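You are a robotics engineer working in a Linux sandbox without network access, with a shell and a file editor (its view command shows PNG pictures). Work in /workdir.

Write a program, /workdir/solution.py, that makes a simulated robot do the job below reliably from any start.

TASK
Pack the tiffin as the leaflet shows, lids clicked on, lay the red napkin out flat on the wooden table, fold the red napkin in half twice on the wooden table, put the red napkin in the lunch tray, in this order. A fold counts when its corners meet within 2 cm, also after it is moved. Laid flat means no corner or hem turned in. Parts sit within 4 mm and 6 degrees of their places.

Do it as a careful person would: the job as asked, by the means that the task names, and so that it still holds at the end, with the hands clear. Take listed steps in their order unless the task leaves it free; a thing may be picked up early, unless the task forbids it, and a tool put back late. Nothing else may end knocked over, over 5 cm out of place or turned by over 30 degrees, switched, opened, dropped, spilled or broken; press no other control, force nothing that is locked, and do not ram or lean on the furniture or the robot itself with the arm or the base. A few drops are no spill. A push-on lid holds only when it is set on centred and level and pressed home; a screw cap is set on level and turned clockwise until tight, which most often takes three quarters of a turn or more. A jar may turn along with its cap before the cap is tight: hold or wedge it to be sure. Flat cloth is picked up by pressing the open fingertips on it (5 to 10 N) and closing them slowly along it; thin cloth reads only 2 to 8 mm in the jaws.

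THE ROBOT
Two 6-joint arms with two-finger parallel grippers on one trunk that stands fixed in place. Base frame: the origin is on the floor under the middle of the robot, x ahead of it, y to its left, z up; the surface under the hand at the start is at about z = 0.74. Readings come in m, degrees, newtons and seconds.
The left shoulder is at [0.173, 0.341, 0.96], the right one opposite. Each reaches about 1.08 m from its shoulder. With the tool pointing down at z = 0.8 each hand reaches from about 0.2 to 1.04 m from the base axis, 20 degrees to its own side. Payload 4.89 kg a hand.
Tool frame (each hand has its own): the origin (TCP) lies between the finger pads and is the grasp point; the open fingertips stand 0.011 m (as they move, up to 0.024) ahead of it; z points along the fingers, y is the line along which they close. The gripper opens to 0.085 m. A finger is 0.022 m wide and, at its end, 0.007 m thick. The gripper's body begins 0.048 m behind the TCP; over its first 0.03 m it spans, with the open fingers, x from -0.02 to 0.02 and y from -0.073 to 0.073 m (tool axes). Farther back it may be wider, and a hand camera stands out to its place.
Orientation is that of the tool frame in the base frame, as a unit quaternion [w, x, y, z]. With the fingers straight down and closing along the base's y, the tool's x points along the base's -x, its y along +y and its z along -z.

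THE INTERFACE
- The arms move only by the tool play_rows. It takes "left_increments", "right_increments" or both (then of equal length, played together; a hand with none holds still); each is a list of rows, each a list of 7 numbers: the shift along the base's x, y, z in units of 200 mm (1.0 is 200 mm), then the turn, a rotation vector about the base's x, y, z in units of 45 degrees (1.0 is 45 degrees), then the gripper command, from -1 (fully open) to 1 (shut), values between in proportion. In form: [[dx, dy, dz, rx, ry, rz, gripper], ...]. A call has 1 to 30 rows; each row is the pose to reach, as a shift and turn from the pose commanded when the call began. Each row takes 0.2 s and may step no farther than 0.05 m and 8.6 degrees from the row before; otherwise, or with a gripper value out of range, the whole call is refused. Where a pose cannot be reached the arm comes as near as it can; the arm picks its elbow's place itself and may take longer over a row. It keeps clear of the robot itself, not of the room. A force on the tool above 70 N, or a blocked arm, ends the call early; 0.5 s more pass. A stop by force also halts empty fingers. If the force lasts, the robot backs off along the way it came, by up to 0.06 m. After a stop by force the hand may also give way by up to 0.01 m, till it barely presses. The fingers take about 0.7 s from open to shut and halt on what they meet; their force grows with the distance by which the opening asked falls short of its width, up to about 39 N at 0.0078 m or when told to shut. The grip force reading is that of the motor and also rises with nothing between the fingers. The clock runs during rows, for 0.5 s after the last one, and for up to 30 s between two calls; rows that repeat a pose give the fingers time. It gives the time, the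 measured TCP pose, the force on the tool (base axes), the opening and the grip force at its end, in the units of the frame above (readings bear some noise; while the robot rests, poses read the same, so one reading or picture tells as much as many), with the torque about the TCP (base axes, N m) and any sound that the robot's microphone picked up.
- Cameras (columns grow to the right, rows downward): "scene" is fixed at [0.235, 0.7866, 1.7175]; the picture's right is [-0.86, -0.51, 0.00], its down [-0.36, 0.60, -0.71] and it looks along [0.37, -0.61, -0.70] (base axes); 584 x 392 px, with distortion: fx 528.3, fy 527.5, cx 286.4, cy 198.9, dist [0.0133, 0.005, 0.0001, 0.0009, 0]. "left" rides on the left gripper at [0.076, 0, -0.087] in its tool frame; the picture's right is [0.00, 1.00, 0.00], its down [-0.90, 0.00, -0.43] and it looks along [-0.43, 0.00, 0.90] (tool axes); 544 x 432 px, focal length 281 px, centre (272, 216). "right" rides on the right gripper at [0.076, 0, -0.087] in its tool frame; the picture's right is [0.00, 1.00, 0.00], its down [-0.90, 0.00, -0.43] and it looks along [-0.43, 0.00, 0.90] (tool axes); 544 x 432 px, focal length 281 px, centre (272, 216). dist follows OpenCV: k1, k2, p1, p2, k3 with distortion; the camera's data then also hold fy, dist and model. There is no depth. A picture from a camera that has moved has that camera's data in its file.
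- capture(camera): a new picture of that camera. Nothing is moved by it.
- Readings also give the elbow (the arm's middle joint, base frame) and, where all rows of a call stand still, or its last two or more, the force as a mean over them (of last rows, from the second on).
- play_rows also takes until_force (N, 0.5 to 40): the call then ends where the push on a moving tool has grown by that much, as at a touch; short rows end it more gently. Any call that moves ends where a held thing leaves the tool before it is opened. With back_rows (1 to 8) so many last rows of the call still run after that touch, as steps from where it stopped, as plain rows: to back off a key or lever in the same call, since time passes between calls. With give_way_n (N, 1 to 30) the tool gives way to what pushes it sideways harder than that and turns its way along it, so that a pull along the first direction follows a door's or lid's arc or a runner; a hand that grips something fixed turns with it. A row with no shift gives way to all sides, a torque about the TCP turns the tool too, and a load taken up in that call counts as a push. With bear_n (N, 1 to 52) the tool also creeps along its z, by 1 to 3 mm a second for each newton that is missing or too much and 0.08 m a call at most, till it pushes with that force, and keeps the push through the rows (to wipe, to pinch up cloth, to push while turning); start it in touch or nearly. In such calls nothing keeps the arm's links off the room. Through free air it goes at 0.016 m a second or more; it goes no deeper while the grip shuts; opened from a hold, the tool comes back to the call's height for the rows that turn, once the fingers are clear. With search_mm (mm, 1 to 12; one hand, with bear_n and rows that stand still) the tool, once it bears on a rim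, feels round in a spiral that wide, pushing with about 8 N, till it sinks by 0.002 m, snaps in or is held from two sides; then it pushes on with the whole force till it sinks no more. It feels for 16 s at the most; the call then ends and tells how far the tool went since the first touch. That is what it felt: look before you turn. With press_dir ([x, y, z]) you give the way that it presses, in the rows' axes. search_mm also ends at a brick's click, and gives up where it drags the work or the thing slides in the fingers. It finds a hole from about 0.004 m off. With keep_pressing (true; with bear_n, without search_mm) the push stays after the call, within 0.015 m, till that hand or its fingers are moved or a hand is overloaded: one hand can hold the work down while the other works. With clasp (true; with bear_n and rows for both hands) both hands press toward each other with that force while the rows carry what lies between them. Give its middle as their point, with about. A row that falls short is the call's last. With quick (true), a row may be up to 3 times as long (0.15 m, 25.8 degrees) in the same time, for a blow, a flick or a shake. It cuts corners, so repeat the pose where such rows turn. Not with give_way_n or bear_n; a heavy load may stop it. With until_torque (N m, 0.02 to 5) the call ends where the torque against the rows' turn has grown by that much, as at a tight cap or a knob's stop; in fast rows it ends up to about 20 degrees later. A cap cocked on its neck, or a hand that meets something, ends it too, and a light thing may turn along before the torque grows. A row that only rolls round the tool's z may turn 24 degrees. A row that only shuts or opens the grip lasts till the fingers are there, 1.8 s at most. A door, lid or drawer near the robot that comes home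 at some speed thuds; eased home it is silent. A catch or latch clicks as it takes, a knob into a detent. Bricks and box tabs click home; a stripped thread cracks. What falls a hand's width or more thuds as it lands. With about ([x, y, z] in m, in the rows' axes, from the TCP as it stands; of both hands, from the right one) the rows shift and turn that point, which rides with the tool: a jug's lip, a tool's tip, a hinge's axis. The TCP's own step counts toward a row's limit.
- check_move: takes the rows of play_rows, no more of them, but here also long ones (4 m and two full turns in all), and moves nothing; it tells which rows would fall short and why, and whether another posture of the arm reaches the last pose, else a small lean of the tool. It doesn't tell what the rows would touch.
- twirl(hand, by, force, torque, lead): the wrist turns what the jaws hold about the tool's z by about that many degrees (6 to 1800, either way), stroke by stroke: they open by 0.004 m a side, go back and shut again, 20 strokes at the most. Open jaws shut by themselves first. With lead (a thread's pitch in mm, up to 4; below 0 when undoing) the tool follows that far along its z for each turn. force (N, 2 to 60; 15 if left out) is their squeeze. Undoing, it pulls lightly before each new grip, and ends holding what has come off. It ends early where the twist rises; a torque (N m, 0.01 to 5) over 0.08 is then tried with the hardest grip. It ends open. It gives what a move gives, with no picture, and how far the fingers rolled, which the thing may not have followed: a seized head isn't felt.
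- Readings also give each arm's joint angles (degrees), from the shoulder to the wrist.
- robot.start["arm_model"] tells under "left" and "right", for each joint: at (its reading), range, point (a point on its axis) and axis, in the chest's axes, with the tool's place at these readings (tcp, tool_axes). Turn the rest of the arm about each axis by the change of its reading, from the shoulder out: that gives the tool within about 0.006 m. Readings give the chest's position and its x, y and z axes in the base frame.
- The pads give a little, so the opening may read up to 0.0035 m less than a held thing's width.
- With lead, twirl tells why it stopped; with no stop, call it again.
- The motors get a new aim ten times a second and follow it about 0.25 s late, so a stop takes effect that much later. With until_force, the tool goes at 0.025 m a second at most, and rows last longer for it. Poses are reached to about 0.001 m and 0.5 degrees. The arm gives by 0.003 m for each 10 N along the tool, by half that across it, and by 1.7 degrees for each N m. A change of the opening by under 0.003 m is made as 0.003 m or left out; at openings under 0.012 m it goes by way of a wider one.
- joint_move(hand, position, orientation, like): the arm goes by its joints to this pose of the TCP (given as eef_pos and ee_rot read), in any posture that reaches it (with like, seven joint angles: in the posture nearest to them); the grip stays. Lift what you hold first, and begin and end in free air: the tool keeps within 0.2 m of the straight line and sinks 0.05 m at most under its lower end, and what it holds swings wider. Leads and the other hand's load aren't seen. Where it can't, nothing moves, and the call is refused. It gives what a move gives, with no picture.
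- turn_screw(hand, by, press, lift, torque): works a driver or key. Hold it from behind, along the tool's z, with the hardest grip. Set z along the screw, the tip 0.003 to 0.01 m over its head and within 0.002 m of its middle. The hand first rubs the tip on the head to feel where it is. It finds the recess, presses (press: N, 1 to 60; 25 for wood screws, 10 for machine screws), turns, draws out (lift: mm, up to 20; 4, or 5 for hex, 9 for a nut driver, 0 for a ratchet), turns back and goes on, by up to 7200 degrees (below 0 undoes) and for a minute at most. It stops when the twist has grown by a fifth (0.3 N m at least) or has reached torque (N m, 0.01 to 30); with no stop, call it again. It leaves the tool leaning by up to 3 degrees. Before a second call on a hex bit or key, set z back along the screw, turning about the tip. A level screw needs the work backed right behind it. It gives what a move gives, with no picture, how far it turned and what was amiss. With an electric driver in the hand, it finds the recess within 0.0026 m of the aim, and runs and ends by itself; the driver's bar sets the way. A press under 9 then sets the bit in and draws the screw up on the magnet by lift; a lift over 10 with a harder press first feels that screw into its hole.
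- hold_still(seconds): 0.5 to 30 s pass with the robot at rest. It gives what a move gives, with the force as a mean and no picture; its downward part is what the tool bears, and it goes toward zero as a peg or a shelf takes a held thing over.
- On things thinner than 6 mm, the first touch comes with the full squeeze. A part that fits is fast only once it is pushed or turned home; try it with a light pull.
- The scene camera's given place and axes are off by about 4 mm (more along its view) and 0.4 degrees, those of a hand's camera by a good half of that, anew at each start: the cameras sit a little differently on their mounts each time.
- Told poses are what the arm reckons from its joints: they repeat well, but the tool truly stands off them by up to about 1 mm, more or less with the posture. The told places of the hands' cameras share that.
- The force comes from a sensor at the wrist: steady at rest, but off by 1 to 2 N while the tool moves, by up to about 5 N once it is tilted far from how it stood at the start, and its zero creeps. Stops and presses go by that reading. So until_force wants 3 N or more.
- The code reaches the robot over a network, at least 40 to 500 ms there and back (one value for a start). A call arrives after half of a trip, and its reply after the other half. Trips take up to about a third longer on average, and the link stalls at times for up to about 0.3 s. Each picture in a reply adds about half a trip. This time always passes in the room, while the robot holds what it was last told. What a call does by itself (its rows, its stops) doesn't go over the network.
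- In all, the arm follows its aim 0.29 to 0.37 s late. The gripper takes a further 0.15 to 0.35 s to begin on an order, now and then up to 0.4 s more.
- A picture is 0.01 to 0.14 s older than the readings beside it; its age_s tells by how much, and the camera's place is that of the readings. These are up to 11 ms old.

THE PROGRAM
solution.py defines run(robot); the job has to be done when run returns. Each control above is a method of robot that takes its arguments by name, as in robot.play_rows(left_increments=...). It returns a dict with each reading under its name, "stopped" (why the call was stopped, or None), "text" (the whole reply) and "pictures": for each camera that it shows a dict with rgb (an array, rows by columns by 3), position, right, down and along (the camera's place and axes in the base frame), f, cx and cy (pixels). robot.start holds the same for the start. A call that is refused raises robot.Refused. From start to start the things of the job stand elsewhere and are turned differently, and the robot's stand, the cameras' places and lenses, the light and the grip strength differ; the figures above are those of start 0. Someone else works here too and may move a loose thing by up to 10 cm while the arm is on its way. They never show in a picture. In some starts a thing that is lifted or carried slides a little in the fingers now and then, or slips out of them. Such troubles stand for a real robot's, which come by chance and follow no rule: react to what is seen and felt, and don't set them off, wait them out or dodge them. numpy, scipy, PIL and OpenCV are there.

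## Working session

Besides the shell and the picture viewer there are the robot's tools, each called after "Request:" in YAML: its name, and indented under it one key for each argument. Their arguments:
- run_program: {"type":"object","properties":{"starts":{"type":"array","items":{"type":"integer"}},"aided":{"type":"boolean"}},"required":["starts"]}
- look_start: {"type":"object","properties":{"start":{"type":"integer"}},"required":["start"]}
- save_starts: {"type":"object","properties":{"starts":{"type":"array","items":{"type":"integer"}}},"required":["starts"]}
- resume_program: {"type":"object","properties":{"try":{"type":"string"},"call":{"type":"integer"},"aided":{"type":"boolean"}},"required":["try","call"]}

Start 0 reads:
time_s: 0.0
left_eef_pos: [0.3741, 0.6341, 1.0371]
left_ee_rot: [0.0, 0.0, 1.0, 0.0]
left_contact_force: [0.0, 0.0, 0.0]
left_wrist_torque: [0.0, 0.0, 0.0]
left_finger_gap: 0.0851
left_finger_force: 0.0
left_joint angles: [-54.9, -17.3, 0.0, 120.1, 102.8, 90.0, -54.8]
left_elbow: [-0.0071, 0.313, 1.3661]
right_eef_pos: [0.5093, -0.2339, 1.065]
right_ee_rot: [0.0, 0.0, 1.0, 0.0]
right_contact_force: [0.0, 0.0, 0.0]
right_wrist_torque: [0.0, 0.0, 0.0]
right_finger_gap: 0.0851
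right_finger_force: 0.1
right_joint angles: [6.5, -2.3, 0.0, 103.7, 101.4, 90.0, 6.5]
right_elbow: [0.042, -0.4149, 1.3851]
chest position: [0.0, 0.0, 0.96]
chest axes: [[1.0, 0.0, 0.0], [0.0, 1.0, 0.0], [0.0, 0.0, 1.0]]
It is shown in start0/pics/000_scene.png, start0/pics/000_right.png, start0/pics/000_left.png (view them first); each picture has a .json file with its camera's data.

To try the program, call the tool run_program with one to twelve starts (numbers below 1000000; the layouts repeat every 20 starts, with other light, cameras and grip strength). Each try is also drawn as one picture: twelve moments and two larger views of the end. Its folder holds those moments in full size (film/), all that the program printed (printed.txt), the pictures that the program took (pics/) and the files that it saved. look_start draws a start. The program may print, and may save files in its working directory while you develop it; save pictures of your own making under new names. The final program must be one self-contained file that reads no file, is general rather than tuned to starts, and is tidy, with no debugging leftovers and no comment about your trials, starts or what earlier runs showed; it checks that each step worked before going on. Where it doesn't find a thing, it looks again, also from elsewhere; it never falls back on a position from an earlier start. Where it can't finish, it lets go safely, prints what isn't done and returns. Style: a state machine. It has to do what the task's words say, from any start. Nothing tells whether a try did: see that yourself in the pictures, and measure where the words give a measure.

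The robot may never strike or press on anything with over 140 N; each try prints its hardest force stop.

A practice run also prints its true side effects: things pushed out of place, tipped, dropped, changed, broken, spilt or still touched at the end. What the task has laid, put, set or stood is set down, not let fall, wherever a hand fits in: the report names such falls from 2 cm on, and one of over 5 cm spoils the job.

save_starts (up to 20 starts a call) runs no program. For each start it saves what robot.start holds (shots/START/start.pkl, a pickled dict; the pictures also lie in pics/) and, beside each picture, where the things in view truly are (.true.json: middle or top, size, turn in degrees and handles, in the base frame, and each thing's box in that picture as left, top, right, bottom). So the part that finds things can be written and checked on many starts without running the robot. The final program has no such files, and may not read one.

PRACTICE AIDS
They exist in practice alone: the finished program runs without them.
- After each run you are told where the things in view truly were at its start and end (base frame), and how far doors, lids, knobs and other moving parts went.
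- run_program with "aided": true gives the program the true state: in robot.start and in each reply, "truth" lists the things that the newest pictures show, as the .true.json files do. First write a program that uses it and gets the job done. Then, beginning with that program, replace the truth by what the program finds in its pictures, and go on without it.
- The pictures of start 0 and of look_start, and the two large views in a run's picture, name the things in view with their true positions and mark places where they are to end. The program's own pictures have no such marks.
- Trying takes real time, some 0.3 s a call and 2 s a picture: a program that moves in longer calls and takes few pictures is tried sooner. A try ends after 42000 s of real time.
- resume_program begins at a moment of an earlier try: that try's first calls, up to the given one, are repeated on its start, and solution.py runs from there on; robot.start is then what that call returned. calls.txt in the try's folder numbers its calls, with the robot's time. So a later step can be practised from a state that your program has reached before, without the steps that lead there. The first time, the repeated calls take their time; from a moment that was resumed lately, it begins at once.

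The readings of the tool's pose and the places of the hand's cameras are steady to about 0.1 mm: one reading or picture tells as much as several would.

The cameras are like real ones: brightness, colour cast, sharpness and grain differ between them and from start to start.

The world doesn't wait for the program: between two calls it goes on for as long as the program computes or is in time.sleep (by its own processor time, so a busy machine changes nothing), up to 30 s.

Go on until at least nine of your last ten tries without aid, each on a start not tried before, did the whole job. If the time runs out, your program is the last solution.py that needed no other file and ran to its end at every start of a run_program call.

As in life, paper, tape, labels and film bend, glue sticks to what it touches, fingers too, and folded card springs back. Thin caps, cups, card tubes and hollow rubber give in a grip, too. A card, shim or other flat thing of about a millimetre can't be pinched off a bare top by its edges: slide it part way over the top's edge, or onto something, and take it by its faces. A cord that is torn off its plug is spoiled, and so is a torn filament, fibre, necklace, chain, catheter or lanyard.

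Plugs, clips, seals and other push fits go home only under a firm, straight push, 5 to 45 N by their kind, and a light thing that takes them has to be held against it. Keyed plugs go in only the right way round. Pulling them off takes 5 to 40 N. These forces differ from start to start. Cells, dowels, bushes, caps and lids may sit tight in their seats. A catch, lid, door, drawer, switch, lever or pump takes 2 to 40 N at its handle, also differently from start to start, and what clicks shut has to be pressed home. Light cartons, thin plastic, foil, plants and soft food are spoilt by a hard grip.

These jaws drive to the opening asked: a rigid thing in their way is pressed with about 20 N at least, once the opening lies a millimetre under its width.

```bash
cd /workdir && ls -laR . | head -50 && cat start0/pics/*.json; nproc; free -g; python3 -c "import cv2, scipy, numpy; print(cv2.__version__, scipy.__version__, numpy.__version__)"
```

```text
.:
total 16
drwxr-xr-x  4 agent agent 4096 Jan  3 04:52 .
drwxr-xr-x 22 root  root  4096 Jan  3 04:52 ..
drwxr-xr-x  2 agent agent 4096 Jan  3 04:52 pics
drwxr-xr-x  3 agent agent 4096 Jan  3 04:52 start0

./pics:
total 8
drwxr-xr-x 2 agent agent 4096 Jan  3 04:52 .
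drwxr-xr-x 4 agent agent 4096 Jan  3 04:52 ..

./start0:
total 12
drwxr-xr-x 3 agent agent 4096 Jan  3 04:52 .
drwxr-xr-x 4 agent agent 4096 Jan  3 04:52 ..
drwxr-xr-x 2 agent agent 4096 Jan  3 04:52 pics

./start0/pics:
total 1000
drwxr-xr-x 2 agent agent   4096 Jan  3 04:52 .
drwxr-xr-x 3 agent agent   4096 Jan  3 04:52 ..
-rw-r--r-- 1 agent agent    195 Jan  1  1970 000_left.json
-rw-r--r-- 1 agent agent 279653 Jan  1  1970 000_left.png
-rw-r--r-- 1 agent agent    191 Jan  1  1970 000_right.json
-rw-r--r-- 1 agent agent 350336 Jan  1  1970 000_right.png
-rw-r--r-- 1 agent agent    274 Jan  1  1970 000_scene.json
-rw-r--r-- 1 agent agent 365294 Jan  1  1970 000_scene.png
{"position": [0.2988, 0.6327, 1.1243], "right": [0.0004, 1.0, 0.0011], "down": [0.9026, -0.0009, 0.4304], "along": [0.4304, 0.0009, -0.9026], "f": 281.0, "cx": 272.0, "cy": 216.0, "age_s": 0.052}{"position": [0.433, -0.2336, 1.152], "right": [0.0003, 1.0, 0.0008], "down": [0.9023, -0.0007, 0.431], "along": [0.431, 0.0006, -0.9023], "f": 281.0, "cx": 272.0, "cy": 216.0, "age_s": 0.02}{"position": [0.235, 0.7866, 1.7175], "right": [-0.8578, -0.5139, 0.0], "down": [-0.3594, 0.5998, -0.7149], "along": [0.3674, -0.6132, -0.6993], "f": 528.3, "cx": 286.4, "cy": 198.9, "fy": 527.5, "dist": [0.0133, 0.005, 0.0001, 0.0009, 0], "model": "radial", "age_s": 0.096}2
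               total        used        free      shared  buff/cache   available
Mem:               3           0           3           0           0           3
Swap:              0           0           0
4.12.0 1.16.1 2.3.5
```

View /workdir/start0/pics/000_scene.png

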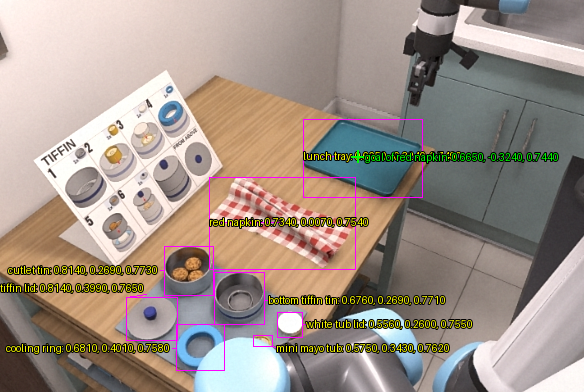

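View /workdir/start0/pics/000_right.png

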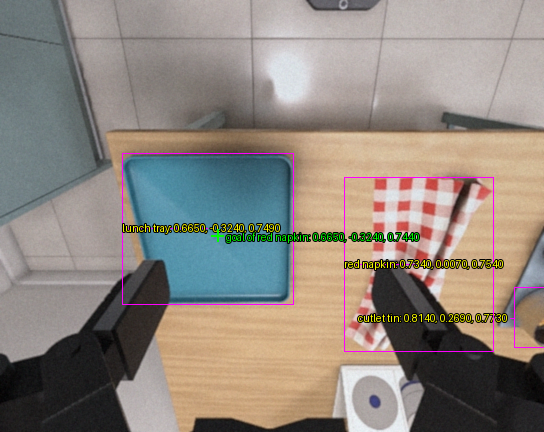

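View /workdir/start0/pics/000_left.png

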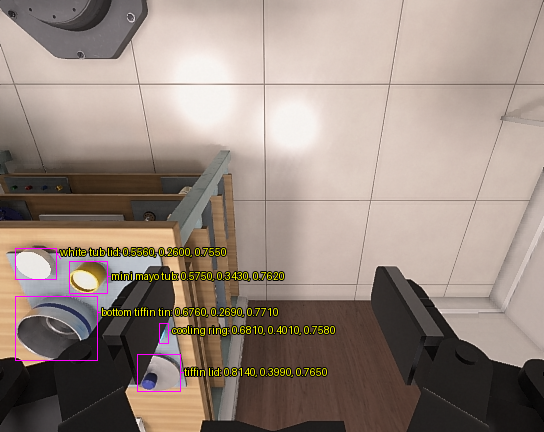

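Request:
save_starts:
  starts: [0,1,2,3,4,5,6,7,8,9,10,11,12,13,14,15,16,17,18,19]

```text
shots/0: start.pkl, pics/000_scene.true.json, pics/000_right.true.json, pics/000_left.true.json
shots/1: start.pkl, pics/000_scene.true.json, pics/000_right.true.json, pics/000_left.true.json
shots/2: start.pkl, pics/000_scene.true.json, pics/000_right.true.json, pics/000_left.true.json
shots/3: start.pkl, pics/000_scene.true.json, pics/000_right.true.json, pics/000_left.true.json
shots/4: start.pkl, pics/000_scene.true.json, pics/000_right.true.json, pics/000_left.true.json
shots/5: start.pkl, pics/000_scene.true.json, pics/000_right.true.json, pics/000_left.true.json
shots/6: start.pkl, pics/000_scene.true.json, pics/000_right.true.json, pics/000_left.true.json
shots/7: start.pkl, pics/000_scene.true.json, pics/000_right.true.json, pics/000_left.true.json
shots/8: start.pkl, pics/000_scene.true.json, pics/000_right.true.json, pics/000_left.true.json
shots/9: start.pkl, pics/000_scene.true.json, pics/000_right.true.json, pics/000_left.true.json
shots/10: start.pkl, pics/000_scene.true.json, pics/000_right.true.json, pics/000_left.true.json
shots/11: start.pkl, pics/000_scene.true.json, pics/000_right.true.json, pics/000_left.true.json
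shots/12: start.pkl, pics/000_scene.true.json, pics/000_right.true.json, pics/000_left.true.json
shots/13: start.pkl, pics/000_scene.true.json, pics/000_right.true.json, pics/000_left.true.json
shots/14: start.pkl, pics/000_scene.true.json, pics/000_right.true.json, pics/000_left.true.json
shots/15: start.pkl, pics/000_scene.true.json, pics/000_right.true.json, pics/000_left.true.json
shots/16: start.pkl, pics/000_scene.true.json, pics/000_right.true.json, pics/000_left.true.json
shots/17: start.pkl, pics/000_scene.true.json, pics/000_right.true.json, pics/000_left.true.json
shots/18: start.pkl, pics/000_scene.true.json, pics/000_right.true.json, pics/000_left.true.json
shots/19: start.pkl, pics/000_scene.true.json, pics/000_right.true.json, pics/000_left.true.json
```

```bash
cd /workdir && ls -R shots | head -40; cat shots/0/pics/*.true.json
```

```text
shots:
0
1
10
11
12
13
14
15
16
17
18
19
2
3
4
5
6
7
8
9

shots/0:
pics
start.pkl

shots/0/pics:
000_left.json
000_left.png
000_left.true.json
000_right.json
000_right.png
000_right.true.json
000_scene.json
000_scene.png
000_scene.true.json

shots/1:
pics
start.pkl
{"time_s": 0.0, "things": [{"name": "bottom tiffin tin", "centre": [0.676, 0.269, 0.771], "size": [0.104, 0.104, 0.046], "yaw": -90.0, "tilt": 0, "foot_top_z": [0.748, 0.794], "box": [15, 296, 97, 360]}, {"name": "mini mayo tub", "centre": [0.575, 0.343, 0.762], "size": [0.044, 0.044, 0.028], "yaw": 104.0, "tilt": 0, "foot_top_z": [0.748, 0.776], "box": [69, 261, 107, 293]}, {"name": "cooling ring", "centre": [0.681, 0.401, 0.758], "size": [0.094, 0.094, 0.021], "yaw": -90.0, "tilt": 0, "foot_top_z": [0.748, 0.769], "box": [159, 323, 168, 343]}, {"name": "cutlet tin", "centre": [0.814, 0.269, 0.773], "size": [0.104, 0.104, 0.05], "yaw": -90.0, "tilt": 0, "foot_top_z":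 [0.748, 0.798]}, {"name": "white tub lid", "centre": [0.556, 0.26, 0.755], "size": [0.052, 0.052, 0.014], "yaw": -48.0, "tilt": 0, "foot_top_z": [0.748, 0.761], "box": [15, 248, 56, 279]}, {"name": "tiffin lid", "centre": [0.814, 0.399, 0.765], "size": [0.104, 0.104, 0.034], "yaw": -90.0, "tilt": 0, "foot_top_z": [0.748, 0.782], "box": [137, 354, 180, 391]}, {"name": "red napkin", "centre": [0.734, 0.007, 0.754], "corners": [[0.573, 0.087, 0.742], [0.569, -0.078, 0.741], [0.894, -0.089, 0.744], [0.901, 0.091, 0.741]], "top_z": 0.791, "own_corners": [[0.901, 0.091, 0.741], [0.894, -0.089, 0.744], [0.569, -0.078, 0.741], [0.573, 0.087, 0.742]], "lies_open": 0.4}, {"name": "wooden table", "top": [0.892, 0.005, 0.74], "size": [0.94, 0.773], "yaw": -90.0}, {"name": "lunch tray", "top": [0.665, -0.324, 0.744], "size": [0.237, 0.262], "yaw": -89.0}, {"name": "lunch tray", "centre": [0.665, -0.324, 0.749], "size": [0.245, 0.27, 0.018], "yaw": -89.0, "tilt": 0, "foot_top_z": [0.74, 0.758]}]}{"time_s": 0.0, "things": [{"name": "bottom tiffin tin", "centre": [0.676, 0.269, 0.771], "size": [0.104, 0.104, 0.046], "yaw": -90.0, "tilt": 0, "foot_top_z": [0.748, 0.794]}, {"name": "mini mayo tub", "centre": [0.575, 0.343, 0.762], "size": [0.044, 0.044, 0.028], "yaw": 104.0, "tilt": 0, "foot_top_z": [0.748, 0.776]}, {"name": "cooling ring", "centre": [0.681, 0.401, 0.758], "size": [0.094, 0.094, 0.021], "yaw": -90.0, "tilt": 0, "foot_top_z": [0.748, 0.769]}, {"name": "cutlet tin", "centre": [0.814, 0.269, 0.773], "size": [0.104, 0.104, 0.05], "yaw": -90.0, "tilt": 0, "foot_top_z": [0.748, 0.798], "box": [514, 287, 544, 347]}, {"name": "white tub lid", "centre": [0.556, 0.26, 0.755], "size": [0.052, 0.052, 0.014], "yaw": -48.0, "tilt": 0, "foot_top_z": [0.748, 0.761]}, {"name": "tiffin lid",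 "centre": [0.814, 0.399, 0.765], "size": [0.104, 0.104, 0.034], "yaw": -90.0, "tilt": 0, "foot_top_z": [0.748, 0.782]}, {"name": "red napkin", "centre": [0.734, 0.007, 0.754], "corners": [[0.573, 0.087, 0.742], [0.569, -0.078, 0.741], [0.894, -0.089, 0.744], [0.901, 0.091, 0.741]], "top_z": 0.791, "own_corners": [[0.901, 0.091, 0.741], [0.894, -0.089, 0.744], [0.569, -0.078, 0.741], [0.573, 0.087, 0.742]], "lies_open": 0.4, "box": [344, 177, 493, 351]}, {"name": "wooden table", "top": [0.892, 0.005, 0.74], "size": [0.94, 0.773], "yaw": -90.0}, {"name": "lunch tray", "top": [0.665, -0.324, 0.744], "size": [0.237, 0.262], "yaw": -89.0}, {"name": "lunch tray", "centre": [0.665, -0.324, 0.749], "size": [0.245, 0.27, 0.018], "yaw": -89.0, "tilt": 0, "foot_top_z": [0.74, 0.758], "box": [122, 153, 293, 304]}]}{"time_s": 0.0, "things": [{"name": "bottom tiffin tin", "centre": [0.676, 0.269, 0.771], "size": [0.104, 0.104, 0.046], "yaw": -90.0, "tilt": 0, "foot_top_z": [0.748, 0.794], "box": [214, 272, 264, 324]}, {"name": "mini mayo tub", "centre": [0.575, 0.343, 0.762], "size": [0.044, 0.044, 0.028], "yaw": 104.0, "tilt": 0, "foot_top_z": [0.748, 0.776], "box": [253, 335, 272, 346]}, {"name": "cooling ring", "centre": [0.681, 0.401, 0.758], "size": [0.094, 0.094, 0.021], "yaw": -90.0, "tilt": 0, "foot_top_z": [0.748, 0.769], "box": [176, 324, 224, 370]}, {"name": "cutlet tin", "centre": [0.814, 0.269, 0.773], "size": [0.104, 0.104, 0.05], "yaw": -90.0, "tilt": 0, "foot_top_z": [0.748, 0.798], "box": [164, 246, 213, 295]}, {"name": "white tub lid", "centre": [0.556, 0.26, 0.755], "size": [0.052, 0.052, 0.014], "yaw": -48.0, "tilt": 0, "foot_top_z": [0.748, 0.761], "box": [277, 312, 302, 337]}, {"name": "tiffin lid", "centre": [0.814, 0.399, 0.765], "size": [0.104, 0.104, 0.034],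 "yaw": -90.0, "tilt": 0, "foot_top_z": [0.748, 0.782], "box": [126, 297, 177, 340]}, {"name": "red napkin", "centre": [0.734, 0.007, 0.754], "corners": [[0.573, 0.087, 0.742], [0.569, -0.078, 0.741], [0.894, -0.089, 0.744], [0.901, 0.091, 0.741]], "top_z": 0.791, "own_corners": [[0.901, 0.091, 0.741], [0.894, -0.089, 0.744], [0.569, -0.078, 0.741], [0.573, 0.087, 0.742]], "lies_open": 0.4, "box": [209, 177, 355, 269]}, {"name": "wooden table", "top": [0.892, 0.005, 0.74], "size": [0.94, 0.773], "yaw": -90.0}, {"name": "lunch tray", "top": [0.665, -0.324, 0.744], "size": [0.237, 0.262], "yaw": -89.0}, {"name": "lunch tray", "centre": [0.665, -0.324, 0.749], "size": [0.245, 0.27, 0.018], "yaw": -89.0, "tilt": 0, "foot_top_z": [0.74, 0.758], "box": [303, 119, 422, 197]}]}
```

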